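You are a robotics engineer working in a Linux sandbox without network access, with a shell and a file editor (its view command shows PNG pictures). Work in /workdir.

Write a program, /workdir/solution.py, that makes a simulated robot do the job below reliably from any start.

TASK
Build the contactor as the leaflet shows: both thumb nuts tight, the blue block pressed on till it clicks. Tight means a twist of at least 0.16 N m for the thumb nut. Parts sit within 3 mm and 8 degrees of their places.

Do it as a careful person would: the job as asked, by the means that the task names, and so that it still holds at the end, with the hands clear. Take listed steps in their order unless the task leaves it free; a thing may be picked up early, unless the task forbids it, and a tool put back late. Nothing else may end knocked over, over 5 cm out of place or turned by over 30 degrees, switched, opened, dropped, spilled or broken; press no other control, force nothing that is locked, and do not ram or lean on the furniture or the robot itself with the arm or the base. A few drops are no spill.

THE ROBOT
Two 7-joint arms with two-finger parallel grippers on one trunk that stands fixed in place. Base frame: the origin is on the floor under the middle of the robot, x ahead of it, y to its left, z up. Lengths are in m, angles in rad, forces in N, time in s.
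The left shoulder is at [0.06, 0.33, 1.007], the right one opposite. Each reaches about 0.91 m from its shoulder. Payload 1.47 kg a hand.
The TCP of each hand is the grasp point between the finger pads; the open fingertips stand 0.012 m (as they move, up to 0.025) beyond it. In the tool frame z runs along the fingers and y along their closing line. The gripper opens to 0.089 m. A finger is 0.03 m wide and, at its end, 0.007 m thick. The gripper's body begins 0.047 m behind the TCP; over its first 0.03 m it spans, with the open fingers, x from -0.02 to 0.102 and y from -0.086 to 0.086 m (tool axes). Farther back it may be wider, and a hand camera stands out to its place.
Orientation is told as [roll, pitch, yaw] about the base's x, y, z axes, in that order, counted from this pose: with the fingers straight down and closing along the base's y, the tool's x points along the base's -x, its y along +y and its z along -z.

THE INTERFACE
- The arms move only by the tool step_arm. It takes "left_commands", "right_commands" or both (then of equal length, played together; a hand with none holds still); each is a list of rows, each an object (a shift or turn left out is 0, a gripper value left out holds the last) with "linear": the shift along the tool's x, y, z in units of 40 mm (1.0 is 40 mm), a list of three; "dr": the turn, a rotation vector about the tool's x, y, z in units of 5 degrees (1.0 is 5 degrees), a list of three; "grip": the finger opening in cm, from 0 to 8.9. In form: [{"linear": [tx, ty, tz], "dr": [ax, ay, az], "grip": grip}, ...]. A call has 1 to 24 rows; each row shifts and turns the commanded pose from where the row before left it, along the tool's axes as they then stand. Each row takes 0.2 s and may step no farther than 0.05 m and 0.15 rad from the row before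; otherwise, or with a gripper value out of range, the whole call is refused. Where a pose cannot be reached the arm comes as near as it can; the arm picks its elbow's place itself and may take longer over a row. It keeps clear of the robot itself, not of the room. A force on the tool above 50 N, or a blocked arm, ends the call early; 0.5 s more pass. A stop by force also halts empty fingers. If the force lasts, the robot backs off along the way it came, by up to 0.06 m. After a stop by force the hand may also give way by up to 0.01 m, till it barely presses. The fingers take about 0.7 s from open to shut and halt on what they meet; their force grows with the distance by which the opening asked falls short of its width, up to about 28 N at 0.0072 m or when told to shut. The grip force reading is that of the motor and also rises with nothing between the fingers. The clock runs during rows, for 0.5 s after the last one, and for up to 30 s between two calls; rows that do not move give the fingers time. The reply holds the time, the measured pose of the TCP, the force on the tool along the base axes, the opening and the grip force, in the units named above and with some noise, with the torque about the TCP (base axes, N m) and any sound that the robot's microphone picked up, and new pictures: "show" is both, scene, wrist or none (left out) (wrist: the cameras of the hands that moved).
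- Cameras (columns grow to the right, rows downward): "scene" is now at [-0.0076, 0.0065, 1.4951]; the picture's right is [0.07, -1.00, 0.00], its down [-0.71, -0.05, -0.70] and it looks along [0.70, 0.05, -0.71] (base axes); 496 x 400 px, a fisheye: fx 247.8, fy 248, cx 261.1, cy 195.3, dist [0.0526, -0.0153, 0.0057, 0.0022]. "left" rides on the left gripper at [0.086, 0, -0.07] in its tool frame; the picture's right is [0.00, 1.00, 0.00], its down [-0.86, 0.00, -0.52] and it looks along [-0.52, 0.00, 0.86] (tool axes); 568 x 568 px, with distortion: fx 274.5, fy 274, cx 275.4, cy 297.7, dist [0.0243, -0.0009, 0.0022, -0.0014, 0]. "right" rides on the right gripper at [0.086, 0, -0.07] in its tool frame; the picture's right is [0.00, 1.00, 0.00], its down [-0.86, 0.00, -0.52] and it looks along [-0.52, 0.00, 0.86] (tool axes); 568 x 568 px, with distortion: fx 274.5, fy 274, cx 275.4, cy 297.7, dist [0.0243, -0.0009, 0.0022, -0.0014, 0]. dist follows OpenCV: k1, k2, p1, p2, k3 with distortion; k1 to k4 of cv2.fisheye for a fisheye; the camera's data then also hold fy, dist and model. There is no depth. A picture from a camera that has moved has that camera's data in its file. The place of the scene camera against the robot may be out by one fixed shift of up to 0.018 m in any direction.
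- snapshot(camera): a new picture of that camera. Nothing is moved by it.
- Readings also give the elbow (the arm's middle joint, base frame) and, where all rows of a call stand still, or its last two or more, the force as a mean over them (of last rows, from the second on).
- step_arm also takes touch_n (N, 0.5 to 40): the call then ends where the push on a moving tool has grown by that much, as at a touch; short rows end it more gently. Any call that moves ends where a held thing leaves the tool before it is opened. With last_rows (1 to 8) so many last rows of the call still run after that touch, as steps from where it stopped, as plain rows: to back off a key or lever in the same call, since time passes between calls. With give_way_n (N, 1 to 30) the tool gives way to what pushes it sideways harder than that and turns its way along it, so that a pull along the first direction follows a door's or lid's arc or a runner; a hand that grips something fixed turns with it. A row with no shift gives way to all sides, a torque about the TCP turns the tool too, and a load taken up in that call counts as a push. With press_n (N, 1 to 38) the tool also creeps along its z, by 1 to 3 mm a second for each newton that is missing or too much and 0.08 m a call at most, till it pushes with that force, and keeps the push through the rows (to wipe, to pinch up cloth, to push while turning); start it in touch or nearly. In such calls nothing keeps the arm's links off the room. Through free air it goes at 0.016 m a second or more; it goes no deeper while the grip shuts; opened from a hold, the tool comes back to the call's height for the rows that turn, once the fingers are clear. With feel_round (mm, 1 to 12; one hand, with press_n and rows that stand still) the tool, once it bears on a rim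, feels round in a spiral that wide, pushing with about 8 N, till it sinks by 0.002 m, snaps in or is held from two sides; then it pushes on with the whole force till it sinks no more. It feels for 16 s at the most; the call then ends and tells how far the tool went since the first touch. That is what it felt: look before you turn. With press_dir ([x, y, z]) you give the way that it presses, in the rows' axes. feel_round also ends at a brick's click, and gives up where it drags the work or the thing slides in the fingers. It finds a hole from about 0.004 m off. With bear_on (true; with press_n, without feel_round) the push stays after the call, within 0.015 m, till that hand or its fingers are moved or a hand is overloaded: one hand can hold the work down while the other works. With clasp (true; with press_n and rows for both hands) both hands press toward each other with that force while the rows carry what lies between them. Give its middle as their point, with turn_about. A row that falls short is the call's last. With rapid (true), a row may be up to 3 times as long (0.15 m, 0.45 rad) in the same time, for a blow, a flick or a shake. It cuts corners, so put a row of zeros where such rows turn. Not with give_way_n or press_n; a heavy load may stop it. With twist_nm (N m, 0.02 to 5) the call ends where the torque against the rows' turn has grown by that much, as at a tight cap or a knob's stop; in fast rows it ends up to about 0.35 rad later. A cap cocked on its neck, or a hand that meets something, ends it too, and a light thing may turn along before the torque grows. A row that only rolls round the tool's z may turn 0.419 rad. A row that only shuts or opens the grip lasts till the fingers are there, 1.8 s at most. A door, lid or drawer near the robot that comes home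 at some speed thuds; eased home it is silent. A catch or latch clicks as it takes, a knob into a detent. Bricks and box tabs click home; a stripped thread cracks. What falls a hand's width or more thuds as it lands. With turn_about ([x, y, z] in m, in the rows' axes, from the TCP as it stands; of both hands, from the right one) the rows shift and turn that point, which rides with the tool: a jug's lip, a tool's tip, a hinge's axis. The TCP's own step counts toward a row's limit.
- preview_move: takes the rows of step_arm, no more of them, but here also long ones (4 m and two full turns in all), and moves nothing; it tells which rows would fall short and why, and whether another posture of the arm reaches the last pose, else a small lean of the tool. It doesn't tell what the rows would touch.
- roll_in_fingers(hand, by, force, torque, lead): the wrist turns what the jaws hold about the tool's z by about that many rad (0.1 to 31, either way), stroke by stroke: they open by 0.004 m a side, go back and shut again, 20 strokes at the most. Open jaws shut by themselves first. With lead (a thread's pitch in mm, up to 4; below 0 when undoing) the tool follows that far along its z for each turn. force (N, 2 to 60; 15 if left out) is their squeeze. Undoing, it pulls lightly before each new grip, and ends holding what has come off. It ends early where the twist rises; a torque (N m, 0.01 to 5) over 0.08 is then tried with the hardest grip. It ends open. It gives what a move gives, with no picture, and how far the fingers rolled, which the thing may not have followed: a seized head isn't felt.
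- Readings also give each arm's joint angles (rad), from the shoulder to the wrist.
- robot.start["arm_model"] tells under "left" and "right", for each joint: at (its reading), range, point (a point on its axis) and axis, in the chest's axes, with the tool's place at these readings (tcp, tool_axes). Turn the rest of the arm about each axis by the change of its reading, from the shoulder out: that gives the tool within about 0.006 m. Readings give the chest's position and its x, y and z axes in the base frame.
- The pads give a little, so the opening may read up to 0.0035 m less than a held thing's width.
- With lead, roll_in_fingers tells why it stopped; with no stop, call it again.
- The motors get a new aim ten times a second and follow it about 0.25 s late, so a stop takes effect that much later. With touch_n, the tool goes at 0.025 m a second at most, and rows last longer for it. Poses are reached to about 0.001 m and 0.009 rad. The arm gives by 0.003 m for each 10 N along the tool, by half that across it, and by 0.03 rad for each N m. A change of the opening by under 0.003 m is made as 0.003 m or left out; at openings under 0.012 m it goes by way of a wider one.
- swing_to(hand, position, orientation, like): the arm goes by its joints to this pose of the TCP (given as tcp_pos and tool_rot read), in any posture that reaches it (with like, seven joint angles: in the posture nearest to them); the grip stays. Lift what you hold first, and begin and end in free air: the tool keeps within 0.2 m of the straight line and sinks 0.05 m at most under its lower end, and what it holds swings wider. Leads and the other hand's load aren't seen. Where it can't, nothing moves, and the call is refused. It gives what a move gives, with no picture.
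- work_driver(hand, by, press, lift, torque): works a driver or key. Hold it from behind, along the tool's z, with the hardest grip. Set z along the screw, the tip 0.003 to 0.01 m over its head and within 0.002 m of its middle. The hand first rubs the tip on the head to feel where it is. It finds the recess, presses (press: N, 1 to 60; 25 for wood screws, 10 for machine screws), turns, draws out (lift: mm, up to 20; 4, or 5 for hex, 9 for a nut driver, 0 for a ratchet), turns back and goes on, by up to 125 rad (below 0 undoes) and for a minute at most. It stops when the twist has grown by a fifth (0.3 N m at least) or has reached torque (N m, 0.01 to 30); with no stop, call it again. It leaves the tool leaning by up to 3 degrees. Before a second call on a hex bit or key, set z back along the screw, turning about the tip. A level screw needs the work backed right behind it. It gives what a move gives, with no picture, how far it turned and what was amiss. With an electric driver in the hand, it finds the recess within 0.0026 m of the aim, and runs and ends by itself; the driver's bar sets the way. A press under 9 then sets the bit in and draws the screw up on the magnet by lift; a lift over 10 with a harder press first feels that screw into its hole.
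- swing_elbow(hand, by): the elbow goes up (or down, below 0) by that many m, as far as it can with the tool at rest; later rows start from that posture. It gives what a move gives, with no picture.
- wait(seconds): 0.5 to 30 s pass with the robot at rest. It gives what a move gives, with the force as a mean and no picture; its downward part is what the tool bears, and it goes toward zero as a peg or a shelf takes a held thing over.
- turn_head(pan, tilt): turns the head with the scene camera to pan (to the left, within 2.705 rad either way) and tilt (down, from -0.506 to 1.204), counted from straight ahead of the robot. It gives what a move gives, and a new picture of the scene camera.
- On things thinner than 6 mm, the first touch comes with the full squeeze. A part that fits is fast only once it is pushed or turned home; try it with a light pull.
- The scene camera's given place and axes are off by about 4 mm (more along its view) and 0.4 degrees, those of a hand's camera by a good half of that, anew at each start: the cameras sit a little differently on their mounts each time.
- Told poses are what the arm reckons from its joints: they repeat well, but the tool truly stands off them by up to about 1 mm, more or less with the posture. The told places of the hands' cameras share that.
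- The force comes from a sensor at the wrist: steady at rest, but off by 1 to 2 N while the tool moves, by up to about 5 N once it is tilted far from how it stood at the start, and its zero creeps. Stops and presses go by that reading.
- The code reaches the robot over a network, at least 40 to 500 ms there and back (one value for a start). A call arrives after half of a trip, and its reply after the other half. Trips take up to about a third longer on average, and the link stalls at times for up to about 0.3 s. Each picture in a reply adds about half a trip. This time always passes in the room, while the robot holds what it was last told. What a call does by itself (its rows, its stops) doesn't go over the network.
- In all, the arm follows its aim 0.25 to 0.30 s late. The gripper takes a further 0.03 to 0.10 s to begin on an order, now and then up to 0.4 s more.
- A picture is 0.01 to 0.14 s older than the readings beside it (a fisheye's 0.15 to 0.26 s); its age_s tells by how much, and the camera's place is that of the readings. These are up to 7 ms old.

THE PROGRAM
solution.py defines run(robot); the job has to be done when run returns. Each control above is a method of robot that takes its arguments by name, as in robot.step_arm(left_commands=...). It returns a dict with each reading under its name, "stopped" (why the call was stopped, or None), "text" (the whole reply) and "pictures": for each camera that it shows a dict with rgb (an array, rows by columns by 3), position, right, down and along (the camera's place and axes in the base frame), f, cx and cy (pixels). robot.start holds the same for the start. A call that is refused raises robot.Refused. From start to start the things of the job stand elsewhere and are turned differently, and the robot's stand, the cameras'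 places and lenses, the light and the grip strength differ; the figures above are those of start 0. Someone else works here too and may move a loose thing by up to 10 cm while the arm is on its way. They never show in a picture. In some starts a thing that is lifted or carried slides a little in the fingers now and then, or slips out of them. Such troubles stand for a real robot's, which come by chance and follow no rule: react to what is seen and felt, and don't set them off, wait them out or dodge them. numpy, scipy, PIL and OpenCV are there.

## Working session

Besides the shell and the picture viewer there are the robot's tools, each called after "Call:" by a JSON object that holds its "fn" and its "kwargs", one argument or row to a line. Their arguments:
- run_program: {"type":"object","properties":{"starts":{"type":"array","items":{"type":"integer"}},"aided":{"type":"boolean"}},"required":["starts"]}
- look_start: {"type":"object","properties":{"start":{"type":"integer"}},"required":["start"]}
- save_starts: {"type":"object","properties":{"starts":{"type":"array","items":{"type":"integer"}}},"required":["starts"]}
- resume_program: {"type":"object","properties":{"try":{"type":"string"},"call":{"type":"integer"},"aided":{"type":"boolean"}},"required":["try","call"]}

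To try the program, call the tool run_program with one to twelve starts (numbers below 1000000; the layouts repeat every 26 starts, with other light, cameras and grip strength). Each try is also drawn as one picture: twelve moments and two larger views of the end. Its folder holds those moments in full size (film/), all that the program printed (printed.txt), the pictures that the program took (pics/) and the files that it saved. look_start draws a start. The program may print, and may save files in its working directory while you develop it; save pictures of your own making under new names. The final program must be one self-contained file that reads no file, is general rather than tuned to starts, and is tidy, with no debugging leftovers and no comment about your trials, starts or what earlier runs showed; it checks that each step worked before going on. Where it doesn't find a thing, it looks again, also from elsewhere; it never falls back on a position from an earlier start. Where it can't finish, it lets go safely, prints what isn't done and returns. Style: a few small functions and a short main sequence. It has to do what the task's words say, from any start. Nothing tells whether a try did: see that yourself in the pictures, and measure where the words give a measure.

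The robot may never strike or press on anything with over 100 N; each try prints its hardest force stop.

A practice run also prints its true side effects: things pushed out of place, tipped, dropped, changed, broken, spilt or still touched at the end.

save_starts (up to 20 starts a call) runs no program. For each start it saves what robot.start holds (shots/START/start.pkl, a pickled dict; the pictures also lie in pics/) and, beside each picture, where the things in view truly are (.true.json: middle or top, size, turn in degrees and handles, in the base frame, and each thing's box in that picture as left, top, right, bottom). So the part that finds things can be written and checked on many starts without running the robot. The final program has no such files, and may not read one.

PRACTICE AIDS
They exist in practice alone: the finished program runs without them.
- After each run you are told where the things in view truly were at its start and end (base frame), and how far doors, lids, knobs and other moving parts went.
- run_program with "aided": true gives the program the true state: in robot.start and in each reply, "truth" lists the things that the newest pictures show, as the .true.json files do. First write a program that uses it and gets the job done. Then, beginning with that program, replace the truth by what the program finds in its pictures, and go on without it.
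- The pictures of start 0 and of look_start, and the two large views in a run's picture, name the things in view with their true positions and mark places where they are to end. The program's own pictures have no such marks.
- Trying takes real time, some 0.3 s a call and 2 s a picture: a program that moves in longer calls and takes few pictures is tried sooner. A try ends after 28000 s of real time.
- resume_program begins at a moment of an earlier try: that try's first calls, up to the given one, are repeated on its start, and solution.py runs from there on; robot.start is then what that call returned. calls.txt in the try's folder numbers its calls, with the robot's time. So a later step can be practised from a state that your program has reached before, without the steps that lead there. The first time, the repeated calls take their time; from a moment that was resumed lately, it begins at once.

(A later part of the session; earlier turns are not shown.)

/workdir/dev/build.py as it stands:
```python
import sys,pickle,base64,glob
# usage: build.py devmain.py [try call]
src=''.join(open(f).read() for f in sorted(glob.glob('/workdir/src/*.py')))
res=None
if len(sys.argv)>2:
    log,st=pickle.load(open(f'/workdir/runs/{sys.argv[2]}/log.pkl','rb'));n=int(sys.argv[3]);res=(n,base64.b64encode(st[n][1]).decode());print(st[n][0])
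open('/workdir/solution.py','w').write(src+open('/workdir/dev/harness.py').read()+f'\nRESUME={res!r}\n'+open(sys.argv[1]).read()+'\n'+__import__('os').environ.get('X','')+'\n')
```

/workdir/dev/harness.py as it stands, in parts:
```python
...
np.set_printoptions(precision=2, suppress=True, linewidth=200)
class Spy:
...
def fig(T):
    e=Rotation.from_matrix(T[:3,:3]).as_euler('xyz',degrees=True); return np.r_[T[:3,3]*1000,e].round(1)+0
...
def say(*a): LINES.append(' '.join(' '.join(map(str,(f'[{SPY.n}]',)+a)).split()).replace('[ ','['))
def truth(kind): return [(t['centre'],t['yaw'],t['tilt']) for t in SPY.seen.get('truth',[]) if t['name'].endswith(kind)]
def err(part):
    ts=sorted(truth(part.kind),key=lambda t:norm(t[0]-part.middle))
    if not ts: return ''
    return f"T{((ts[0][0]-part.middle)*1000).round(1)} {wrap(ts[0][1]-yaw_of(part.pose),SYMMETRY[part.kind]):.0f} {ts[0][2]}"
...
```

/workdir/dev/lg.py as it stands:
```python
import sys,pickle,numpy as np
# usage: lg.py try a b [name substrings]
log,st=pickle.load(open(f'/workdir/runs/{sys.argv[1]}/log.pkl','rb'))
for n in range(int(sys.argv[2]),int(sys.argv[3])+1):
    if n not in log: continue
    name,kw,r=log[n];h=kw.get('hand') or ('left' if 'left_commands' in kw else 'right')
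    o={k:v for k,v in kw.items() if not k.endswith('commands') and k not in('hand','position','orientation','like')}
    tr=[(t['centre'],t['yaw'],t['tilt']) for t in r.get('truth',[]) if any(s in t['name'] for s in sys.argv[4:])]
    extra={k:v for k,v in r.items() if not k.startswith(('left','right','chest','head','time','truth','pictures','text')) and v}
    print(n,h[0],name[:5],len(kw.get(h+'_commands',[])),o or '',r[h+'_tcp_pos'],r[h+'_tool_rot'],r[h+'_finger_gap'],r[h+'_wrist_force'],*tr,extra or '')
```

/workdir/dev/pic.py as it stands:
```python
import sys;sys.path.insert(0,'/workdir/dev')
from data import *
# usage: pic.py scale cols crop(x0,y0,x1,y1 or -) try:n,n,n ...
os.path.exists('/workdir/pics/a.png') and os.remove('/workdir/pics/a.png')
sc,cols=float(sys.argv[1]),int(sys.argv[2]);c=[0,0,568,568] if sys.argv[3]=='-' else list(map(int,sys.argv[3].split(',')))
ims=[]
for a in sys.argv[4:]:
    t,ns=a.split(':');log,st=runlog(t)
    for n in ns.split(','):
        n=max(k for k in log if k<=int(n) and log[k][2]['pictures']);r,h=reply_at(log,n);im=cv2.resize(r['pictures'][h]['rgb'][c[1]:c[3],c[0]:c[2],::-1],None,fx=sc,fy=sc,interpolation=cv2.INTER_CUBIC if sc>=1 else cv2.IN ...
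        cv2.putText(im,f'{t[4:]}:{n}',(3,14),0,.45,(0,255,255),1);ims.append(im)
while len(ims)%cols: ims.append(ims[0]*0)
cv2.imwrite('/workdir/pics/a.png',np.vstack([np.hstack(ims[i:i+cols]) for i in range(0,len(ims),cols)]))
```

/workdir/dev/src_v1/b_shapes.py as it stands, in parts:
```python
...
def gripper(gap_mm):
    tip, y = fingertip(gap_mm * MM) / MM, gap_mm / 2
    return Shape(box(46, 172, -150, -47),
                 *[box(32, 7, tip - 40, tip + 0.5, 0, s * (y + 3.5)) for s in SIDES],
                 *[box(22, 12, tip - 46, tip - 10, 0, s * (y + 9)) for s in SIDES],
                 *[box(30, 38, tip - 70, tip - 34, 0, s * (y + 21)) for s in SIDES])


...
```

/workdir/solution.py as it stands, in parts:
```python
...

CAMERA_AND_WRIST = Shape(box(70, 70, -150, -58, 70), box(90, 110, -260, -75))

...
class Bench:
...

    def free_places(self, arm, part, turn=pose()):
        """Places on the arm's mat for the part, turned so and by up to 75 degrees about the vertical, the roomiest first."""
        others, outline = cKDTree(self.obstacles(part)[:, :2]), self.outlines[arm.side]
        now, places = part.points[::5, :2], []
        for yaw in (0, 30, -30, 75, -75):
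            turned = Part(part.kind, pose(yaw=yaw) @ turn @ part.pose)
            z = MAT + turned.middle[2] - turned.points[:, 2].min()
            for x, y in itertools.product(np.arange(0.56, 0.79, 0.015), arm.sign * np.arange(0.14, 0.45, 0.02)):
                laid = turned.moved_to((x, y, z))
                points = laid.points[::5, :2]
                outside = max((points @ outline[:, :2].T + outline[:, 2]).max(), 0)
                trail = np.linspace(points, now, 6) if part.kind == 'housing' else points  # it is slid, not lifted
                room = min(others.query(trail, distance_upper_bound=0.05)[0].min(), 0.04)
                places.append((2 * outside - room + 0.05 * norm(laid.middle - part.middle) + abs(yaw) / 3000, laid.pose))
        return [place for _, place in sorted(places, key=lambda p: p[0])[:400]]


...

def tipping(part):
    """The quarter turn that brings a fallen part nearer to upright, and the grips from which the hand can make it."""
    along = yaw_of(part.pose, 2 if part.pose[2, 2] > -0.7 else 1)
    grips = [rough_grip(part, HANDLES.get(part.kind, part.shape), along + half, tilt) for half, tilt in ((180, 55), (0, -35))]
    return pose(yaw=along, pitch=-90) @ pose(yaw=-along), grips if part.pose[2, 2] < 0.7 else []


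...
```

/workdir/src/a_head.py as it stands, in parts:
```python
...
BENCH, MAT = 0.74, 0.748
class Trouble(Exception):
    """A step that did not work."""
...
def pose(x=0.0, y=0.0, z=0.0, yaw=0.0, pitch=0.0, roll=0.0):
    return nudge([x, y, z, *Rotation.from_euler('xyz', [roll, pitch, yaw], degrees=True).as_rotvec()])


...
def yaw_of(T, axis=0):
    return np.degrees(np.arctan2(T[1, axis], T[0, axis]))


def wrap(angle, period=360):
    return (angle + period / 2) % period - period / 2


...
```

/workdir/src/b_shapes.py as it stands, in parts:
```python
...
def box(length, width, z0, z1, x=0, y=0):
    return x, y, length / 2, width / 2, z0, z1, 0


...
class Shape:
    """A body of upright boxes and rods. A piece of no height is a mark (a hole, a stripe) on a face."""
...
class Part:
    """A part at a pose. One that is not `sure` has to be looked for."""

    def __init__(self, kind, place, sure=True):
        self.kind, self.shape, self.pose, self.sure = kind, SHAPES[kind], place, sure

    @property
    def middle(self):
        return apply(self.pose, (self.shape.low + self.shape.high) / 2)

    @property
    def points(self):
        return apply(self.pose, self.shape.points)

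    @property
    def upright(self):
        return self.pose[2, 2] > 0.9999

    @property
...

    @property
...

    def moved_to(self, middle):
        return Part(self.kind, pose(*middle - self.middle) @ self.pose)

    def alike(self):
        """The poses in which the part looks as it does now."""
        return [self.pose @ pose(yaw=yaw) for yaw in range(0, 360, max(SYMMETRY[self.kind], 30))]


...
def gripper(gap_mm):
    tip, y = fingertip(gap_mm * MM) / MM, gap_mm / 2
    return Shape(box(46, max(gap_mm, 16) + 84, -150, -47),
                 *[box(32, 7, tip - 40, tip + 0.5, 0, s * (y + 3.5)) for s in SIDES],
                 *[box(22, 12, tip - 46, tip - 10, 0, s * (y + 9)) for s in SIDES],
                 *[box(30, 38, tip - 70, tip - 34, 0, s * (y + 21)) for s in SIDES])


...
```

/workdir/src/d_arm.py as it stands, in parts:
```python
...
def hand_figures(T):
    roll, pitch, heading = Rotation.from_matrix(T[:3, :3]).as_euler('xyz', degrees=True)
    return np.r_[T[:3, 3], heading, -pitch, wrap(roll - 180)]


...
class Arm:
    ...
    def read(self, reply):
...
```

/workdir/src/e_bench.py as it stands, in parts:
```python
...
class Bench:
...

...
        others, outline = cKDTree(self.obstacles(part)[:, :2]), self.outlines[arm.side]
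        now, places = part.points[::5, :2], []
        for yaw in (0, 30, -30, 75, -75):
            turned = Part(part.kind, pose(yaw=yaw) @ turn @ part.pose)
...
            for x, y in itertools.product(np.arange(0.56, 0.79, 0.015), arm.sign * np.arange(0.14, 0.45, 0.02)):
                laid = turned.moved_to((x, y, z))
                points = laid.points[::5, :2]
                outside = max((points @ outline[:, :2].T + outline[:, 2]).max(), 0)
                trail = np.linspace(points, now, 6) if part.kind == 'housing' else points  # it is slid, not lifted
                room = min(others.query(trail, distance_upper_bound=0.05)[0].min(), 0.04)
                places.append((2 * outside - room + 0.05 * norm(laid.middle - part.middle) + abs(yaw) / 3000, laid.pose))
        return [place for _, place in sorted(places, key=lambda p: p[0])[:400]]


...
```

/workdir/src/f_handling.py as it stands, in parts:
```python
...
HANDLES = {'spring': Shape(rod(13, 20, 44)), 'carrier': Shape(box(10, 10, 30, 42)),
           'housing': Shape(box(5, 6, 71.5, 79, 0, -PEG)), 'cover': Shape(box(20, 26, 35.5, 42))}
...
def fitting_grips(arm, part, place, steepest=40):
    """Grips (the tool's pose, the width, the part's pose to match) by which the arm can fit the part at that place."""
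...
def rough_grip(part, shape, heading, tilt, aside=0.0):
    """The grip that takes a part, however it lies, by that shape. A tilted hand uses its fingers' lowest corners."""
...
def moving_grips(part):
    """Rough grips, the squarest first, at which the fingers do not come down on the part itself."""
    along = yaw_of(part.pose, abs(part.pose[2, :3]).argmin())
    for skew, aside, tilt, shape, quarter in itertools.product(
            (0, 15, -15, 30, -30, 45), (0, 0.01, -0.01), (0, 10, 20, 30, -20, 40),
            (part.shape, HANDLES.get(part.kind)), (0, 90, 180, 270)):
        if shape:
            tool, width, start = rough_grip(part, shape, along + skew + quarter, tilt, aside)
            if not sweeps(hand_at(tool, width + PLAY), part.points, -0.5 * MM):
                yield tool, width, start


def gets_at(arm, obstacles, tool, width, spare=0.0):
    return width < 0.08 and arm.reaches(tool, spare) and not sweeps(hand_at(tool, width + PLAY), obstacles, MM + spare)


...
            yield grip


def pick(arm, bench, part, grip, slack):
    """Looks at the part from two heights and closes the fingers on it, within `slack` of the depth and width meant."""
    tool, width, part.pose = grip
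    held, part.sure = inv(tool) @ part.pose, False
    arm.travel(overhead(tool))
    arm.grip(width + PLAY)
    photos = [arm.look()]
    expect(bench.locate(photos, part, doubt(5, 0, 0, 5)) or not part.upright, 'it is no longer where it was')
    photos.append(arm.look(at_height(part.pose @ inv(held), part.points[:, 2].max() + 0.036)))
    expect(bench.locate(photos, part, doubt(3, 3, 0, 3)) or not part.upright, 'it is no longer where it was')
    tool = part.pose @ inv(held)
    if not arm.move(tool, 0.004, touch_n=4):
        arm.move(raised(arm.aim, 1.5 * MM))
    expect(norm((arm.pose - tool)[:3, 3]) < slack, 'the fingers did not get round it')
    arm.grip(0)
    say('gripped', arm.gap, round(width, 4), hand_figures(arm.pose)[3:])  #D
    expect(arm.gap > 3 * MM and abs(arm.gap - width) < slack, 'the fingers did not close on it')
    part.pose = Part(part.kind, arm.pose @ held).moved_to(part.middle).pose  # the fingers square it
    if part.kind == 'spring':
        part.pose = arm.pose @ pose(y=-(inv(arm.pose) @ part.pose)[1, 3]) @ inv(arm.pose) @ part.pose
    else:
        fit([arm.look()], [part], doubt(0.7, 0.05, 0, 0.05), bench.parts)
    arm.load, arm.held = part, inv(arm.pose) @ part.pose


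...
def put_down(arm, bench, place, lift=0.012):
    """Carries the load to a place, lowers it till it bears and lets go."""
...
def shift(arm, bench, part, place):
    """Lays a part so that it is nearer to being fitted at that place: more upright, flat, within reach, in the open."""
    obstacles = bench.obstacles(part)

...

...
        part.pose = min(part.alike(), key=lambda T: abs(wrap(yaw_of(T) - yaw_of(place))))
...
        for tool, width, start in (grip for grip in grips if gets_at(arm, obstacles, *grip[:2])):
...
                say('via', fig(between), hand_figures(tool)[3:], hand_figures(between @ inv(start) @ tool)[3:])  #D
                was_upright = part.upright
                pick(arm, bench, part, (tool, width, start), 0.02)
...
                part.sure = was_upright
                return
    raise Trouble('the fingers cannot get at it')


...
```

View /workdir/pics/a.png

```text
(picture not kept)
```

```bash
cd /workdir; python - <<'E'
s=open('src/b_shapes.py').read()
s=s.replace("Shape(box(46, 172, -150, -47),","Shape(box(46, max(gap_mm, 16) + 84, -150, -47),")
s=s.replace("CAMERA_AND_WRIST = Shape(box(70, 70, -150, -58, 70), box(90, 110, -260, -75))","CAMERA_AND_WRIST = Shape(box(26, 30, -90, -61, 86), box(72, 30, -135, -75, 76), box(30, 60, -128, -76, -49), box(84, 100, -260, -100))")
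open('src/b_shapes.py','w').write(s)
s=open('src/e_bench.py').read()
s=s.replace('''    def free_places(self, arm, part, turn=pose()):
        """Places on the arm's mat for the part, turned so and by up to 75 degrees about the vertical, the roomiest first."""
''','''    def free_places(self, arm, part, turn=pose(), lowest=0.0):
        """Places on the arm's mat for the part, turned so and its middle at least `lowest` over it, the roomiest first."""
''').replace("z = MAT + turned.middle[2] - turned.points[:, 2].min()","z = MAT + max(turned.middle[2] - turned.points[:, 2].min(), lowest)")
open('src/e_bench.py','w').write(s)
s=open('src/f_handling.py').read()
a=s.index('def tipping(');b=s.index('def gets_at')
s=s[:a]+s[b:]
a=s.index('def pick(')
s=s[:a]+'''def tipping_grips(arm, obstacles, part, spare=None):
    """Grips that can tip a fallen part a quarter turn toward upright; with `spare`, only where there is room to do so."""
    shape = HANDLES.get(part.kind, part.shape)
    for half, tilt in ((180, 55), (0, -35)) if part.fallen else ():
        grip, after = (rough_grip(part, shape, part.lie + half, t) for t in (tilt, 20 - tilt))
        if spare is None or gets_at(arm, obstacles, *after[:2], spare):
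            yield grip


'''+s[a:]
a=s.index('    def leads_on(');b=s.index("    raise Trouble('the fingers cannot get at it')")
s=s[:a]+'''    def leads_on(between):
        laid = Part(part.kind, between)
        grips = tipping_grips(arm, obstacles, laid, 0.006) if laid.fallen else fitting_grips(arm, laid, place, 12)
        return any(gets_at(arm, obstacles, tool, width, 0.006) for tool, width, _ in grips)

    if not part.fallen:
        part.pose = min(part.alike(), key=lambda T: abs(wrap(yaw_of(T) - yaw_of(place))))
    quarter_turn = pose(yaw=part.lie, pitch=-90) @ pose(yaw=-part.lie)
    for grips, turn, lowest in ((tipping_grips(arm, obstacles, part), quarter_turn, 0.022), (moving_grips(part), pose(), 0)):
        places = None
        for tool, width, start in (grip for grip in grips if gets_at(arm, obstacles, *grip[:2])):
            if places is None:
                places = list(itertools.islice(filter(leads_on, bench.free_places(arm, part, turn, lowest)), 80))
            for between in (T for T in places if gets_at(arm, obstacles, T @ inv(start) @ tool, width)):
                say('via', fig(between), hand_figures(tool)[3:], hand_figures(between @ inv(start) @ tool)[3:])  #D
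                was_upright = part.upright
                pick(arm, bench, part, (tool, width, start), 0.02)
                put_down(arm, bench, between, 0.003 if part.kind == 'housing' and width < 0.02 else 0.012 + lowest)
                part.sure = was_upright
                return
'''+s[b:]
open('src/f_handling.py','w').write(s)
s=open('src/b_shapes.py').read()
s=s.replace('''    def moved_to(self''','''    @property
    def fallen(self):
        return self.pose[2, 2] < 0.7

    @property
    def lie(self):
        """The heading of a fallen part's top or, if it is upside down, of its front."""
        return yaw_of(self.pose, 2 if self.pose[2, 2] > -0.7 else 1)

    def moved_to(self''')
open('src/b_shapes.py','w').write(s)
E
sed -i 's/^np.set_printoptions(precision=2/import warnings;warnings.simplefilter("ignore")\nnp.set_printoptions(precision=2/' dev/harness.py
python dev/t10.py; python dev/t10.py fall | sed 's/|hou.*|cov/ ... /' | cut -c1-600;  python dev/t10.py fall | grep -o '|[^|]*FAIL'
```

```text
27 1 |hou -11/20/w5 >755,299,-10 79/0/w58 |cov 13/30/w20 >725,-279,13 -77/0/w58
31 2 |hou 12/20/w5 >755,259,-18 72/4/w58 |cov 0/20/w20 >725,-259,0 -90/0/w58
32 1 |hou -14/20/w5 >785,319,-43 46/12/w58 |cov -5/20/w20 >725,-279,-4 -95/0/w58
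35 2 |hou -5/20/w5 >740,239,-4 85/0/w58 |cov 2/20/w20 >710,-259,2 -88/0/w58
40 2 |hou -2/30/w5 >770,279,-32 58/8/w58 |cov -7/30/w20 >755,-239,-6 -97/0/w58
44 1 |hou 15/20/w5 >755,299,-15 75/0/w58 |cov 2/20/w20 >710,-279,2 -88/0/w58
46 2 |hou -9/20/w5 >770,279,-39 51/8/w58 |cov 2/30/w20 >725,-219,2 -88/0/w58
47 2 |hou 12/20/w5 >755,299,-18 72/0/w58 |cov 5/30/w20 >725,-259,5 -85/0/w58
27 31 |pad FAIL the fingers cannot get at it |cor 15/10/w36 >575,239,-15 75/55/w68 >620,240,74 -15/0/w18 |coi 6/10/w24 >650,259,5 96/55/w49 >650,260,95 6/0/w46 |spr 23/0/w13 >665,259,52 -11/0/w13 |spr -31/10/w44 >620,259,-31 59/55/w13 >620,259,58 -1/0/w13 |car -52/0/w10 >680,279,-81 -82/55/w10 >680,279,-81 -82/0/w10  ...  13/30/w20 >725,-279,13 -77/0/w58 |nut 100/55/w23 >725,-219,100 10/0/w24 |nut FAIL the fingers cannot get at it |blo FAIL the fingers cannot get at it
31 56 |pad FAIL the fingers cannot get at it |cor -42/10/w18 >635,259,33 -57/55/w68 >665,259,-86 93/-35/w68 >665,240,93 3/0/w18 |coi -1/10/w24 >650,199,-1 -91/-35/w49 >650,199,-91 -1/0/w46 |spr -7/10/w44 >635,279,-6 12/0/w13 |spr -23/0/w13 >635,240,-53 -53/55/w13 >620,259,-53 7/0/w13 |car -36/0/w10 >665,259,-65 -66/55/w10 >680,260,-95 84/0/w10  ...  0/20/w20 >725,-259,0 -90/0/w58 |nut FAIL the fingers cannot get at it |nut FAIL the fingers cannot get at it |blo FAIL the fingers cannot get at it
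32 43 |pad FAIL the fingers cannot get at it |cor -60/10/w36 >620,259,-30 60/55/w68 >620,259,59 -30/0/w18 |coi -77/10/w24 >650,259,-1 -92/-35/w49 >650,259,-91 -2/0/w46 |spr -4/10/w13 >665,259,-78 -14/0/w13 |spr -44/10/w44 >635,259,-14 -104/-35/w13 >635,259,-104 -14/0/w13 |car 21/10/w51 >695,279,-8 -99/-35/w10 >695,279,-98 81/0/w10  ...  -5/20/w20 >725,-279,-4 -95/0/w58 |nut FAIL the fingers cannot get at it |nut 101/40/w23 >635,-200,131 71/-35/w23 >635,-219,71 11/0/w24 |blo FAIL the fingers cannot get at it
35 49 |pad FAIL the fingers cannot get at it |cor -21/10/w36 >590,259,-21 69/-35/w68 >620,239,68 -21/0/w18 |coi -16/10/w24 >590,199,-16 -106/-35/w49 >590,199,-106 -16/0/w46 |spr 90/-35/w13 >620,299,89 0/0/w13 |spr -27/10/w44 >605,199,-26 -117/55/w13 >605,200,-116 3/0/w13 |car -47/0/w10 >665,200,-76 -77/55/w10 >650,199,-76 -77/0/w10  ...  2/20/w20 >710,-259,2 -88/0/w58 |nut FAIL the fingers cannot get at it |nut FAIL the fingers cannot get at it |blo FAIL the fingers cannot get at it
|pad FAIL
|nut FAIL
|blo FAIL
|pad FAIL
|nut FAIL
|nut FAIL
|blo FAIL
|pad FAIL
|nut FAIL
|blo FAIL
|pad FAIL
|nut FAIL
|nut FAIL
|blo FAIL
```

```bash
cd /workdir; python - <<'E'
s=open('src/f_handling.py').read()
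s=s.replace('''                places = list(itertools.islice(filter(leads_on, bench.free_places(arm, part, turn, lowest)), 80))
''','''                places = bench.free_places(arm, part, turn, lowest)
                places = list(itertools.islice(filter(leads_on, places), 80)) or places[:80]
''').replace("(0, 10, 20, 30, -20, 40)","(0, 10, 20, 30, -15, 40, 50)")
open('src/f_handling.py','w').write(s)
E
X="INJECT=dict(pad=1,core=1,coil=1,spring=.6,carrier=.6,terminal=.5,bridge=.7,nut=.7,block=1)" python dev/build.py dev/m6.py
```

```text
(no output)
```

Call:
{"fn": "run_program", "kwargs": {
  "starts": [31,32,35,40,46,47],
  "aided": true
}}

```text
start 31: the program ran to its end; ended at 697 s after 284 calls; force stops 0; side effects: none; picture: runs/020_start31/film.png
truly, at the start (base frame, m): contactor base middle [0.717, -0.002, 0.804], turned -84.0 degrees; buffer pad middle [0.627, 0.188, 0.752], turned -78.0 degrees; magnet core middle [0.701, 0.203, 0.766], turned -78.0 degrees; contactor coil middle [0.615, 0.318, 0.76], turned -78.0 degrees; return spring middle [0.703, 0.311, 0.77], turned -78.0 degrees; armature carrier middle [0.777, 0.255, 0.774], turned -78.0 degrees; contactor housing middle [0.847, 0.331, 0.788], turned -78.0 degrees; copper terminal middle [0.578, -0.19, 0.754], turned 90.0 degrees; copper terminal middle [0.662, -0.191, 0.754], turned -90.0 degrees; contact bridge middle [0.734, -0.191, 0.752], turned -90.0 degrees; copper terminal middle [0.577, -0.24, 0.754], turned 90.0 degrees; copper terminal middle [0.662, -0.241, 0.754], turned -90.0 degrees; contact bridge middle [0.733, -0.241, 0.752], turned -90.0 degrees; copper terminal middle [0.577, -0.29, 0.754], turned 90.0 degrees; copper terminal middle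 [0.661, -0.291, 0.754], turned -90.0 degrees; contact bridge middle [0.733, -0.291, 0.752], turned -90.0 degrees
truly, at the end (base frame, m): contactor base middle [0.637, 0.211, 0.825], turned -90.0 degrees; buffer pad middle [0.635, 0.218, 0.771], turned -90.0 degrees; magnet core middle [0.701, 0.203, 0.766], turned -78.0 degrees; contactor coil middle [0.615, 0.318, 0.76], turned -78.0 degrees; return spring middle [0.703, 0.311, 0.77], turned -78.0 degrees; armature carrier middle [0.777, 0.255, 0.774], turned -78.0 degrees; contactor housing middle [0.847, 0.331, 0.788], turned -78.0 degrees; copper terminal middle [0.578, -0.19, 0.754], turned 90.0 degrees; copper terminal middle [0.662, -0.191, 0.754], turned -90.0 degrees; contact bridge middle [0.734, -0.191, 0.752], turned -90.0 degrees; copper terminal middle [0.577, -0.24, 0.754], turned 90.0 degrees; copper terminal middle [0.662, -0.241, 0.754], turned -90.0 degrees; contact bridge middle [0.733, -0.241, 0.752], turned -90.0 degrees; copper terminal middle [0.577, -0.29, 0.754], turned 90.0 degrees; copper terminal middle [0.661, -0.291, 0.754], turned -90.0 degrees; contact bridge middle [0.733, -0.291, 0.752], turned -90.0 degrees
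[202] TROUBLE pad it is no longer where it was
[228] TROUBLE pad the fingers did not get round it
[254] TROUBLE pad the fingers did not close on it
[281] TROUBLE pad the fingers did not close on it
[284] CRASH Traceback (most recent call last): File "solution.py", line 1141, in run devmain(SPY) ~~~~~~~^^^^^ File "solution.py", line 1184, in devma

start 32: the program ran to its end; ended at 1748 s after 782 calls; force stops 0; side effects: none; picture: runs/020_start32/film.png
truly, at the start (base frame, m): contactor base middle [0.761, -0.03, 0.804], turned -107.0 degrees; buffer pad middle [0.589, 0.278, 0.752], turned -104.0 degrees; magnet core middle [0.662, 0.26, 0.766], turned -104.0 degrees; contactor coil middle [0.635, 0.401, 0.76], turned -104.0 degrees; return spring middle [0.724, 0.404, 0.77], turned -104.0 degrees; return spring middle [0.712, 0.356, 0.77], turned -104.0 degrees; armature carrier middle [0.753, 0.273, 0.774], turned -104.0 degrees; contactor housing middle [0.85, 0.311, 0.788], turned -104.0 degrees; copper terminal middle [0.584, -0.193, 0.754], turned 85.0 degrees; copper terminal middle [0.668, -0.201, 0.754], turned -95.0 degrees; contact bridge middle [0.739, -0.208, 0.752], turned -95.0 degrees; copper terminal middle [0.579, -0.243, 0.754], turned 85.0 degrees; copper terminal middle [0.663, -0.251, 0.754], turned -95.0 degrees; contact bridge middle [0.735, -0.258, 0.752], turned -95.0 degrees; copper terminal middle [0.575, -0.293, 0.754], turned 85.0 degrees; copper terminal middle [0.659, -0.301, 0.754], turned -95.0 degrees
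truly, at the end (base frame, m): contactor base middle [0.616, 0.009, 0.804], turned -90.0 degrees; buffer pad middle [0.616, 0.01, 0.75], turned -90.0 degrees; magnet core middle [0.612, 0.155, 0.749], turned -124.0 degrees; contactor coil middle [0.635, 0.401, 0.76], turned -104.0 degrees; return spring middle [0.724, 0.404, 0.77], turned -104.0 degrees; return spring middle [0.712, 0.356, 0.77], turned -104.0 degrees; armature carrier middle [0.753, 0.273, 0.774], turned -104.0 degrees; contactor housing middle [0.85, 0.311, 0.788], turned -104.0 degrees; copper terminal middle [0.584, -0.193, 0.754], turned 85.0 degrees; copper terminal middle [0.668, -0.201, 0.754], turned -95.0 degrees; contact bridge middle [0.739, -0.208, 0.752], turned -95.0 degrees; copper terminal middle [0.579, -0.243, 0.754], turned 85.0 degrees; copper terminal middle [0.663, -0.251, 0.754], turned -95.0 degrees; contact bridge middle [0.735, -0.258, 0.752], turned -95.0 degrees; copper terminal middle [0.575, -0.293, 0.754], turned 85.0 degrees; copper terminal middle [0.659, -0.301, 0.754], turned -95.0 degrees
[396] TROUBLE core it was not found
[522] TROUBLE core it was not found
[654] TROUBLE core it was not found
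[780] TROUBLE core it was not found
[782] CRASH Traceback (most recent call last): File "solution.py", line 1141, in run devmain(SPY) ~~~~~~~^^^^^ File "solution.py", line 1184, in devma

start 35: the program ran to its end; ended at 492 s after 210 calls; force stops 0; side effects: none; picture: runs/020_start35/film.png
truly, at the start (base frame, m): contactor base middle [0.784, -0.032, 0.804], turned -89.0 degrees; buffer pad middle [0.568, 0.197, 0.752], turned -95.0 degrees; magnet core middle [0.642, 0.19, 0.766], turned -95.0 degrees; contactor coil middle [0.595, 0.325, 0.76], turned -95.0 degrees; return spring middle [0.682, 0.342, 0.77], turned -95.0 degrees; armature carrier middle [0.73, 0.217, 0.774], turned -95.0 degrees; contactor housing middle [0.821, 0.269, 0.788], turned -95.0 degrees; copper terminal middle [0.575, -0.196, 0.754], turned 92.0 degrees; copper terminal middle [0.659, -0.193, 0.754], turned -88.0 degrees; contact bridge middle [0.731, -0.19, 0.752], turned -88.0 degrees; copper terminal middle [0.577, -0.246, 0.754], turned 92.0 degrees; copper terminal middle [0.661, -0.242, 0.754], turned -88.0 degrees; contact bridge middle [0.733, -0.24, 0.752], turned -88.0 degrees; copper terminal middle [0.579, -0.296, 0.754], turned 92.0 degrees; copper terminal middle [0.663, -0.292, 0.754], turned -88.0 degrees; contact bridge middle [0.735, -0.29, 0.752], turned -88.0 degrees
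truly, at the end (base frame, m): contactor base middle [0.615, 0.008, 0.804], turned -90.0 degrees; buffer pad middle [0.59, 0.099, 0.751], turned -101.0 degrees; magnet core middle [0.642, 0.19, 0.766], turned -95.0 degrees; contactor coil middle [0.595, 0.325, 0.76], turned -95.0 degrees; armature carrier middle [0.73, 0.217, 0.774], turned -95.0 degrees; contactor housing middle [0.821, 0.269, 0.788], turned -95.0 degrees; copper terminal middle [0.575, -0.196, 0.754], turned 92.0 degrees; copper terminal middle [0.659, -0.193, 0.754], turned -88.0 degrees; contact bridge middle [0.731, -0.19, 0.752], turned -88.0 degrees; copper terminal middle [0.577, -0.246, 0.754], turned 92.0 degrees; copper terminal middle [0.661, -0.242, 0.754], turned -88.0 degrees; contact bridge middle [0.733, -0.24, 0.752], turned -88.0 degrees; copper terminal middle [0.579, -0.296, 0.754], turned 92.0 degrees; copper terminal middle [0.663, -0.292, 0.754], turned -88.0 degrees; contact bridge middle [0.735, -0.29, 0.752], turned -88.0 degrees; arc cover middle [0.83, -0.296, 0.769], turned -88.0 degrees
[139] TROUBLE pad the hand met something
[162] TROUBLE pad the hand met something
[185] TROUBLE pad the hand met something
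[208] TROUBLE pad the hand met something
[210] CRASH Traceback (most recent call last): File "solution.py", line 1141, in run devmain(SPY) ~~~~~~~^^^^^ File "solution.py", line 1184, in devma

start 40: the program ran to its end; ended at 1908 s after 484 calls; force stops 0; side effects: none; picture: runs/020_start40/film.png
truly, at the start (base frame, m): contactor base middle [0.703, 0.008, 0.804], turned -68.0 degrees; buffer pad middle [0.619, 0.225, 0.752], turned -92.0 degrees; magnet core middle [0.694, 0.223, 0.766], turned -92.0 degrees; contactor coil middle [0.638, 0.355, 0.76], turned -92.0 degrees; return spring middle [0.722, 0.327, 0.77], turned -92.0 degrees; armature carrier middle [0.78, 0.255, 0.774], turned -92.0 degrees; contactor housing middle [0.867, 0.312, 0.788], turned -92.0 degrees; copper terminal middle [0.605, -0.146, 0.754], turned 83.0 degrees; copper terminal middle [0.689, -0.156, 0.754], turned -97.0 degrees; contact bridge middle [0.76, -0.166, 0.752], turned -97.0 degrees; copper terminal middle [0.599, -0.195, 0.754], turned 83.0 degrees; copper terminal middle [0.683, -0.206, 0.754], turned -97.0 degrees; contact bridge middle [0.754, -0.215, 0.752], turned -97.0 degrees; copper terminal middle [0.593, -0.245, 0.754], turned 83.0 degrees; copper terminal middle [0.676, -0.256, 0.754], turned -97.0 degrees; contact bridge middle [0.748, -0.265, 0.752], turned -97.0 degrees
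truly, at the end (base frame, m): contactor base middle [0.703, 0.008, 0.804], turned -68.0 degrees; buffer pad middle [0.619, 0.225, 0.752], turned -92.0 degrees; magnet core middle [0.694, 0.223, 0.766], turned -92.0 degrees; contactor coil middle [0.638, 0.355, 0.76], turned -92.0 degrees; return spring middle [0.724, 0.377, 0.77], turned -92.0 degrees; return spring middle [0.722, 0.327, 0.77], turned -92.0 degrees; armature carrier middle [0.78, 0.255, 0.774], turned -92.0 degrees; contactor housing middle [0.867, 0.312, 0.788], turned -92.0 degrees; copper terminal middle [0.605, -0.146, 0.754], turned 83.0 degrees; copper terminal middle [0.689, -0.156, 0.754], turned -97.0 degrees; contact bridge middle [0.76, -0.166, 0.752], turned -97.0 degrees; copper terminal middle [0.599, -0.195, 0.754], turned 83.0 degrees; copper terminal middle [0.683, -0.206, 0.754], turned -97.0 degrees; contact bridge middle [0.754, -0.215, 0.752], turned -97.0 degrees; copper terminal middle [0.593, -0.245, 0.754], turned 83.0 degrees; copper terminal middle [0.676, -0.256, 0.754], turned -97.0 degrees
[270] TROUBLE () the fingers cannot get at it
[340] TROUBLE () the fingers cannot get at it
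[366] TROUBLE () the fingers cannot get at it
[482] TROUBLE () it was not found
[484] CRASH Traceback (most recent call last): File "solution.py", line 1141, in run devmain(SPY) ~~~~~~~^^^^^ File "solution.py", line 1181, in devma

start 46: the program ran to its end; ended at 2364 s after 822 calls; force stops 0; side effects: none; picture: runs/020_start46/film.png
truly, at the start (base frame, m): contactor base middle [0.794, 0.02, 0.804], turned -97.0 degrees; buffer pad middle [0.593, 0.241, 0.752], turned -99.0 degrees; magnet core middle [0.667, 0.229, 0.766], turned -99.0 degrees; contactor coil middle [0.628, 0.367, 0.76], turned -99.0 degrees; return spring middle [0.708, 0.329, 0.77], turned -99.0 degrees; armature carrier middle [0.756, 0.251, 0.774], turned -99.0 degrees; contactor housing middle [0.85, 0.297, 0.788], turned -99.0 degrees; copper terminal middle [0.585, -0.16, 0.754], turned 92.0 degrees; copper terminal middle [0.67, -0.156, 0.754], turned -88.0 degrees; contact bridge middle [0.742, -0.154, 0.752], turned -88.0 degrees; copper terminal middle [0.587, -0.21, 0.754], turned 92.0 degrees; copper terminal middle [0.672, -0.206, 0.754], turned -88.0 degrees; contact bridge middle [0.744, -0.204, 0.752], turned -88.0 degrees; copper terminal middle [0.589, -0.26, 0.754], turned 92.0 degrees; copper terminal middle [0.674, -0.256, 0.754], turned -88.0 degrees; contact bridge middle [0.746, -0.254, 0.752], turned -88.0 degrees
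truly, at the end (base frame, m): contactor base middle [0.794, 0.02, 0.804], turned -97.0 degrees; buffer pad middle [0.593, 0.241, 0.752], turned -99.0 degrees; magnet core middle [0.667, 0.229, 0.766], turned -99.0 degrees; contactor coil middle [0.628, 0.367, 0.76], turned -99.0 degrees; return spring middle [0.716, 0.379, 0.77], turned -99.0 degrees; return spring middle [0.708, 0.329, 0.77], turned -99.0 degrees; armature carrier middle [0.756, 0.251, 0.774], turned -99.0 degrees; contactor housing middle [0.85, 0.297, 0.788], turned -99.0 degrees; copper terminal middle [0.585, -0.16, 0.754], turned 92.0 degrees; copper terminal middle [0.67, -0.156, 0.754], turned -88.0 degrees; contact bridge middle [0.742, -0.154, 0.752], turned -88.0 degrees; copper terminal middle [0.587, -0.21, 0.754], turned 92.0 degrees; copper terminal middle [0.672, -0.206, 0.754], turned -88.0 degrees; contact bridge middle [0.744, -0.204, 0.752], turned -88.0 degrees; copper terminal middle [0.589, -0.26, 0.754], turned 92.0 degrees; copper terminal middle [0.674, -0.256, 0.754], turned -88.0 degrees
[430] TROUBLE () it was not found
[560] TROUBLE () it was not found
[690] TROUBLE () it was not found
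[820] TROUBLE () it was not found
[822] CRASH Traceback (most recent call last): File "solution.py", line 1141, in run devmain(SPY) ~~~~~~~^^^^^ File "solution.py", line 1181, in devma

start 47: the program ran to its end; ended at 986 s after 222 calls; force stops 0; side effects: none; picture: runs/020_start47/film.png
truly, at the start (base frame, m): contactor base middle [0.746, 0.015, 0.804], turned -113.0 degrees; buffer pad middle [0.619, 0.211, 0.752], turned -78.0 degrees; magnet core middle [0.693, 0.227, 0.766], turned -78.0 degrees; contactor coil middle [0.606, 0.342, 0.76], turned -78.0 degrees; return spring middle [0.684, 0.384, 0.77], turned -78.0 degrees; armature carrier middle [0.768, 0.28, 0.774], turned -78.0 degrees; contactor housing middle [0.838, 0.356, 0.788], turned -78.0 degrees; copper terminal middle [0.586, -0.207, 0.754], turned 95.0 degrees; copper terminal middle [0.67, -0.2, 0.754], turned -85.0 degrees; contact bridge middle [0.742, -0.194, 0.752], turned -85.0 degrees; copper terminal middle [0.59, -0.257, 0.754], turned 95.0 degrees; copper terminal middle [0.674, -0.25, 0.754], turned -85.0 degrees; contact bridge middle [0.746, -0.244, 0.752], turned -85.0 degrees; copper terminal middle [0.594, -0.307, 0.754], turned 95.0 degrees; copper terminal middle [0.679, -0.3, 0.754], turned -85.0 degrees; contact bridge middle [0.75, -0.294, 0.752], turned -85.0 degrees
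truly, at the end (base frame, m): contactor base middle [0.746, 0.015, 0.804], turned -113.0 degrees; buffer pad middle [0.619, 0.211, 0.752], turned -78.0 degrees; magnet core middle [0.693, 0.227, 0.766], turned -78.0 degrees; contactor coil middle [0.606, 0.342, 0.76], turned -78.0 degrees; return spring middle [0.684, 0.384, 0.77], turned -78.0 degrees; return spring middle [0.695, 0.335, 0.77], turned -78.0 degrees; armature carrier middle [0.768, 0.28, 0.774], turned -78.0 degrees; contactor housing middle [0.838, 0.356, 0.788], turned -78.0 degrees; copper terminal middle [0.586, -0.207, 0.754], turned 95.0 degrees; copper terminal middle [0.67, -0.2, 0.754], turned -85.0 degrees; contact bridge middle [0.742, -0.194, 0.752], turned -85.0 degrees; copper terminal middle [0.59, -0.257, 0.754], turned 95.0 degrees; copper terminal middle [0.674, -0.25, 0.754], turned -85.0 degrees; contact bridge middle [0.746, -0.244, 0.752], turned -85.0 degrees; copper terminal middle [0.594, -0.307, 0.754], turned 95.0 degrees; copper terminal middle [0.679, -0.3, 0.754], turned -85.0 degrees
[134] TROUBLE () the fingers cannot get at it
[148] TROUBLE () the fingers cannot get at it
[202] TROUBLE () the fingers cannot get at it
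[222] TROUBLE () the fingers cannot get at it
[222] CRASH Traceback (most recent call last): File "solution.py", line 1141, in run devmain(SPY) ~~~~~~~^^^^^ File "solution.py", line 1181, in devma
```

```bash
cd /workdir; for s in 31 32 35; do echo "--$s"; grep -E "search|TROUBLE|INJECT|via|gripped|STOPP" runs/020_start$s/say.txt | cut -c1-150 | head -14; done; for s in 40 46 47; do grep -E "search" runs/020_start$s/say.txt | cut -c1-150 | head -2; done
```

```text
--31
[54] search base [0.74 -0.01] 0.3 (array([717.3, -1.5, 739.6, 0. , -0.4, 90.5]), 'T[-0.3 -0.1 0.9] 5 0') [([0.717, -0.002, 0.804], -84.0, 0)]
[60] search base [0.72 -0. ] 0.39 (array([715.3, -1.3, 741.2, 0.5, 0.1, 91.3]), 'T[1.1 -0.8 -0.7] 5 0')
[68] gripped 0.0059 0.006 [5.13 4.07 0. ]
[88] gripped 0.0181 0.018 [102.19 0.11 -0.11]
[91] INJECT pad 16 21 [621.2 97.6 881.3 -0.2 -0.1 -83.7]
[93] TROUBLE pad it slipped out of the fingers
[111] search pad [0.62 0.1 ] 0.89 (array([685.9, 146.9, 748.3, -2.4, 0.2, 157. ]), 'T[0.2 -0.7 0.2] -0 180')
[117] search pad [0.69 0.15] 0.91 (array([685.9, 146.3, 748.6, 1. , 0.1, 157.1]), 'T[0. -0.4 -0.1] -0 180')
[117] via [635. 220. 748. 0. 0. -52.9] [67.05 -0. 0. ] [37.05 -0. 0. ]
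[125] gripped 0.0667 0.067 [67.13 -0.11 -0.11]
[140] gripped 0.0181 0.018 [127.12 -0.11 0. ]
[155] TROUBLE pad it does not sit in its place
[173] search pad [0.62 0.01] 0.7 (array([615.5, 5.7, 758. , 0. , -8. , 88.2]), '')
[173] via [635. 220.5 752.7 0. 8. -91.8] [-91.85 -15. 0. ] [-91.85 -15. 0. ]
--32
[54] search base [0.74 -0.01] 0.42 (array([759.1, -33.2, 744.5, -0.4, -0.5, 75.9]), 'T[2.5 3.6 -4. ] -3 0')
[62] gripped 0.0061 0.006 [-16.42 8.02 -0.11]
[82] gripped 0.0181 0.018 [76.01 -0. 0.23]
[85] INJECT pad 17 25 [604.1 122.3 855.9 0.2 0. -96.1]
[87] TROUBLE pad it slipped out of the fingers
[105] search pad [0.6 0.12] 0.91 (array([606.3, 128.2, 742.9, -1.8, 5.4, 96.7]), 'T[-0.2 0.5 0.6] -1 5')
[105] via [605.1 299.7 751.4 1.8 -5.4 -83.3] [-83.12 30. 0. ] [-83.12 30. 0. ]
[113] gripped 0.0181 0.0182 [-83.4 30.19 0. ]
[125] search pad [0.61 0.3 ] 0.89 (array([605. , 300. , 748.2, 3. , 2. , 97. ]), 'T[-0.1 -0.2 0.3] -0 0')
[133] gripped 0.0181 0.018 [96.98 0.17 0. ]
[159] gripped 0.0181 0.018 [76.01 0.11 -0.11]
[162] INJECT core 9 24 [637.2 123.9 771.2 -0.1 0.1 -96.4]
[164] TROUBLE core it slipped out of the fingers
[182] search core [0.64 0.12] 0 None [([0.612, 0.155, 0.749], -124.0, 90)]
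--35
[54] search base [0.74 -0.01] 0.55 (array([783.7, -33.2, 740.8, -1.2, -0.3, 90. ]), 'T[1.6 1.5 -0.2] 1 0')
[62] gripped 0.006 0.006 [1.01 16.1 0.11]
[82] gripped 0.018 0.018 [84.83 0.17 -0.11]
[85] INJECT pad 16 21 [592.5 102.5 881.2 0. -0.2 -92.8]
[87] TROUBLE pad it slipped out of the fingers
[105] search pad [0.59 0.1 ] 0.91 (array([585.5, 101.6, 747.6, -1.7, -1.3, 74. ]), 'T[-0.4 -0.5 -0.1] 0 2')
[113] gripped 0.018 0.018 [-106.37 8.02 -0.11]
[116] STOPPED stopped in row 12 (left hand): the held thing left the tool; the commanded pose is now the measured one
[116] TROUBLE pad it slipped out of the fingers
[134] search pad [0.59 0.1 ] 0.91 (array([590.2, 99.7, 747.6, -0.7, -1. , 79.6]), 'T[-0.2 -0.7 -0.1] -1 2')
[139] TROUBLE pad the hand met something
[157] search pad [0.59 0.1 ] 0.92 (array([590.1, 99.7, 747.6, 0.3, -1.2, 79.6]), 'T[-0.1 -0.6 -0.1] -1 2')
[162] TROUBLE pad the hand met something
[180] search pad [0.59 0.1 ] 0.92 (array([590.4, 99.6, 747.6, -0.8, -2.3, 79.7]), 'T[-0.3 -0.5 -0.1] -1 2')
[54] search base [0.74 -0.01] 0.25 (array([703.8, 6.4, 731.4, 0. , 0.3, 106.9]), 'T[-0.7 1.3 9.1] 5 0') [([0.703, 0.008, 0.804], -68.0, 0)]
[62] search base [0.7 0.01] 0.26 (array([702.4, 8.3, 743.7, 0.1, -0.5, 118. ]), 'T[0.3 0.1 -3.2] -6 0') [([0.703, 0.008, 0.804], -68.0, 0)]
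[54] search base [0.74 -0.01] 0.31 (array([791.5, 19.7, 742.4, 0.1, -1. , 88.2]), 'T[2.4 1.4 -1.9] -5 0') [([0.794, 0.02, 0.804], -97.0, 0)]
[62] search base [0.79 0.02] 0.32 (array([792.4, 20.2, 739.5, 0.4, 0. , 88.3]), 'T[1.2 -0.2 1. ] -5 0') [([0.794, 0.02, 0.804], -97.0, 0)]
[54] search base [0.74 -0.01] 0.63 (array([746.5, 14.2, 744.8, -178.4, 0.3, -113.6]), 'T[-2.2 1.3 122.7] 1 0')
[62] search base [0.75 0.01] 0.39 (array([746. , 13.9, 733.1, 174.2, -3.4, -108.7]), 'T[7.2 2.6 134. ] -4 0')
```

```bash
cd /workdir; sed -n '/^\[13[0-9]\]/,/^\[200\]/p' runs/020_start31/say.txt | cut -c1-160 | head -27; python dev/lg.py 020_start35 112 116 pad | cut -c1-220;  python dev/lg.py 020_start35 138 139 pad | cut -c1-220; python dev/pic.py 1.4 4 160,130,400,370 020_start32:178,182 020_start31:169 020_start35:114
```

```text
[135] locate pad [634.5 221.1 748. 0. 0. -52.8] by [-1.2 0.3 0. 0.1] [1.] [1.03] T[0.5 -1.1 0.5] -0 180
[138] locate pad [634.4 221. 749. 0. 0. -52.8] by [0. -0.1 1. 0.1] [1. 0.94] [0.99] T[0.6 -1. -0.5] -0 180
[140] gripped 0.0181 0.018 [127.12 -0.11 0. ]
[144] slid [0.2 0.1 0. 0. 0.2 0. ] [0.98 0.84 0.43 0.41 0.31 0.44 0.32] 0.0181 T[0.5 -0.5 -0.5] 0 180
[144] locate base [615.6 8. 741.1 0. 0. -89.2] by [-0.9 -0.1 0. 0. ] [0.9] [0.86 0.9 ] T[0.4 -1. -0.6] 0 0
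[147] slid [0.2 -0.3 0. 0. 0.1 0. ] [0.86 0.46 0.74 0.74 0.67 0.47 0.47] 0.0181 T[-0.1 -0.9 -0.4] 0 180
[147] locate base [615.5 7.5 740.9 0. 0. -89.2] by [0.5 -0.1 -0.3 0.1] [0.6 0.81] [0.7 0.45 0.63 0.32 0.29] T[0.5 -0.5 -0.4] 0 0
[149] peck 0 [0.9 0.2 -0.8 -0.1 -0.1 0.1]
[155] locate base [615.5 7.1 740.5 0. 0. -89.2] by [0.4 0. -0.4 0. ] [0.82 0.84] [0.86 0.76 0.83 0.56 0.48]
[155] locate pad [615.5 7.1 746.5 0. 0. -89.4] by [0. 0. 0. -0.2] [0.6 0. ] [0.63 0.6 0.6 0.11 0.6 ]
[155] seated False 0.92 [0. 0. 0. 0. 0. 0.]
[155] TROUBLE pad it does not sit in its place
[155] ===== trouble t 400.3
[163] locate base [615.5 7.1 740.5 0. 0. -89.2] by [0. 0. 0. 0.] [0.89 0.83 0.84] [0.89 0.85 0.85 0.62 0.85]
[167] locate base [615.5 7. 740.4 0. 0. -89.2] by [0.1 0. -0.1 0. ] [0.82 0.86] [0.87 0.84 0.82 0.53 0.61]
[167] locate pad [615.6 7. 746.3 0. 0. -89.3] by [0. 0.1 0. -0.1] [0.6 0. ] [0.63 0.6 0.6 0.06 0.6 ]
[167] seated False 0.91 [0. 0. 0. 0. 0. 0.]
[173] search pad [0.62 0.01] 0.7 (array([615.5, 5.7, 758. , 0. , -8. , 88.2]), '')
[173] via [635. 220.5 752.7 0. 8. -91.8] [-91.85 -15. 0. ] [-91.85 -15. 0. ]
[176] locate pad [615.8 7.1 758. 0. 8. -88.9] by [-1.4 0.3 -0.2 3. ] [0.85] [0.88 0.85 0.63 0.84 0.81]
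[179] locate pad [615.7 8. 755. 0. 8. -88.8] by [-0.5 0. -3.1 0. ] [0.84 0.36] [0.74 0.71 0.73 0.72 0.67]
[181] gripped 0.0251 0.0178 [-88.9 -14.9 -0.11]
[196] search pad [0.64 0.22] 0.65 (array([635.7, 217.3, 772.4, 1.4, -0.9, 89.3]), 'T[0.2 0.7 -4.9] -1 172')
[199] locate pad [635.6 217.3 772.4 0. 0. -90.2] by [0. -0.1 0. 0.4] [0.93] [0.96] T[0.4 0.7 -4.9] -2 172
[202] locate pad [635.7 217.2 771.4 0. 0. -90.2] by [0.1 0.1 -1. 0. ] [0.95 0.42] [0.67 0.48 0.5 0.51 0.51] T[0.3 0.8 -3.9] -2 172
[202] TROUBLE pad it is no longer where it was
[202] ===== trouble t 518.4
112 l step_ 3 {'touch_n': 4} [0.5866, 0.1046, 0.7792] [0.002, 0.14, 1.285] 0.03 [0.2, 0.0, 0.2] ([0.585, 0.101, 0.751], -106.0, 2) 
113 l step_ 2  [0.5866, 0.1046, 0.7791] [0.002, 0.14, 1.285] 0.018 [0.3, -0.1, 0.3] ([0.585, 0.101, 0.751], -107.0, 2) 
114 l step_ 1 {'show': 'wrist'} [0.5866, 0.1046, 0.7791] [0.002, 0.14, 1.285] 0.018 [0.2, 0.0, 0.1] ([0.585, 0.101, 0.751], -107.0, 2) 
115 l step_ 3  [0.5864, 0.1047, 0.7909] [0.002, 0.14, 1.285] 0.018 [0.1, 0.1, -0.3] ([0.585, 0.101, 0.763], -107.0, 2) 
116 l step_ 24  [0.5868, 0.1004, 0.9098] [-0.002, 0.141, 1.403] 0.0 [0.2, 0.3, -0.4] ([0.59, 0.099, 0.751], -101.0, 2) {'stopped': 'stopped in row 12 (left hand): the held thing left the tool; the commanded pose is now t
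138 l step_ 2  [0.5903, 0.1016, 0.9149] [0.004, 0.068, 1.388] 0.03 [0.3, -0.2, -0.1] ([0.59, 0.099, 0.751], -101.0, 2) 
139 l step_ 16 {'touch_n': 5} [0.5909, 0.1009, 0.8191] [0.002, 0.071, 1.386] 0.03 [0.0, 0.1, -0.2] ([0.59, 0.099, 0.751], -101.0, 2) {'stopped': "stopped in row 14 (left hand): the force on the tool changed by as much as
```

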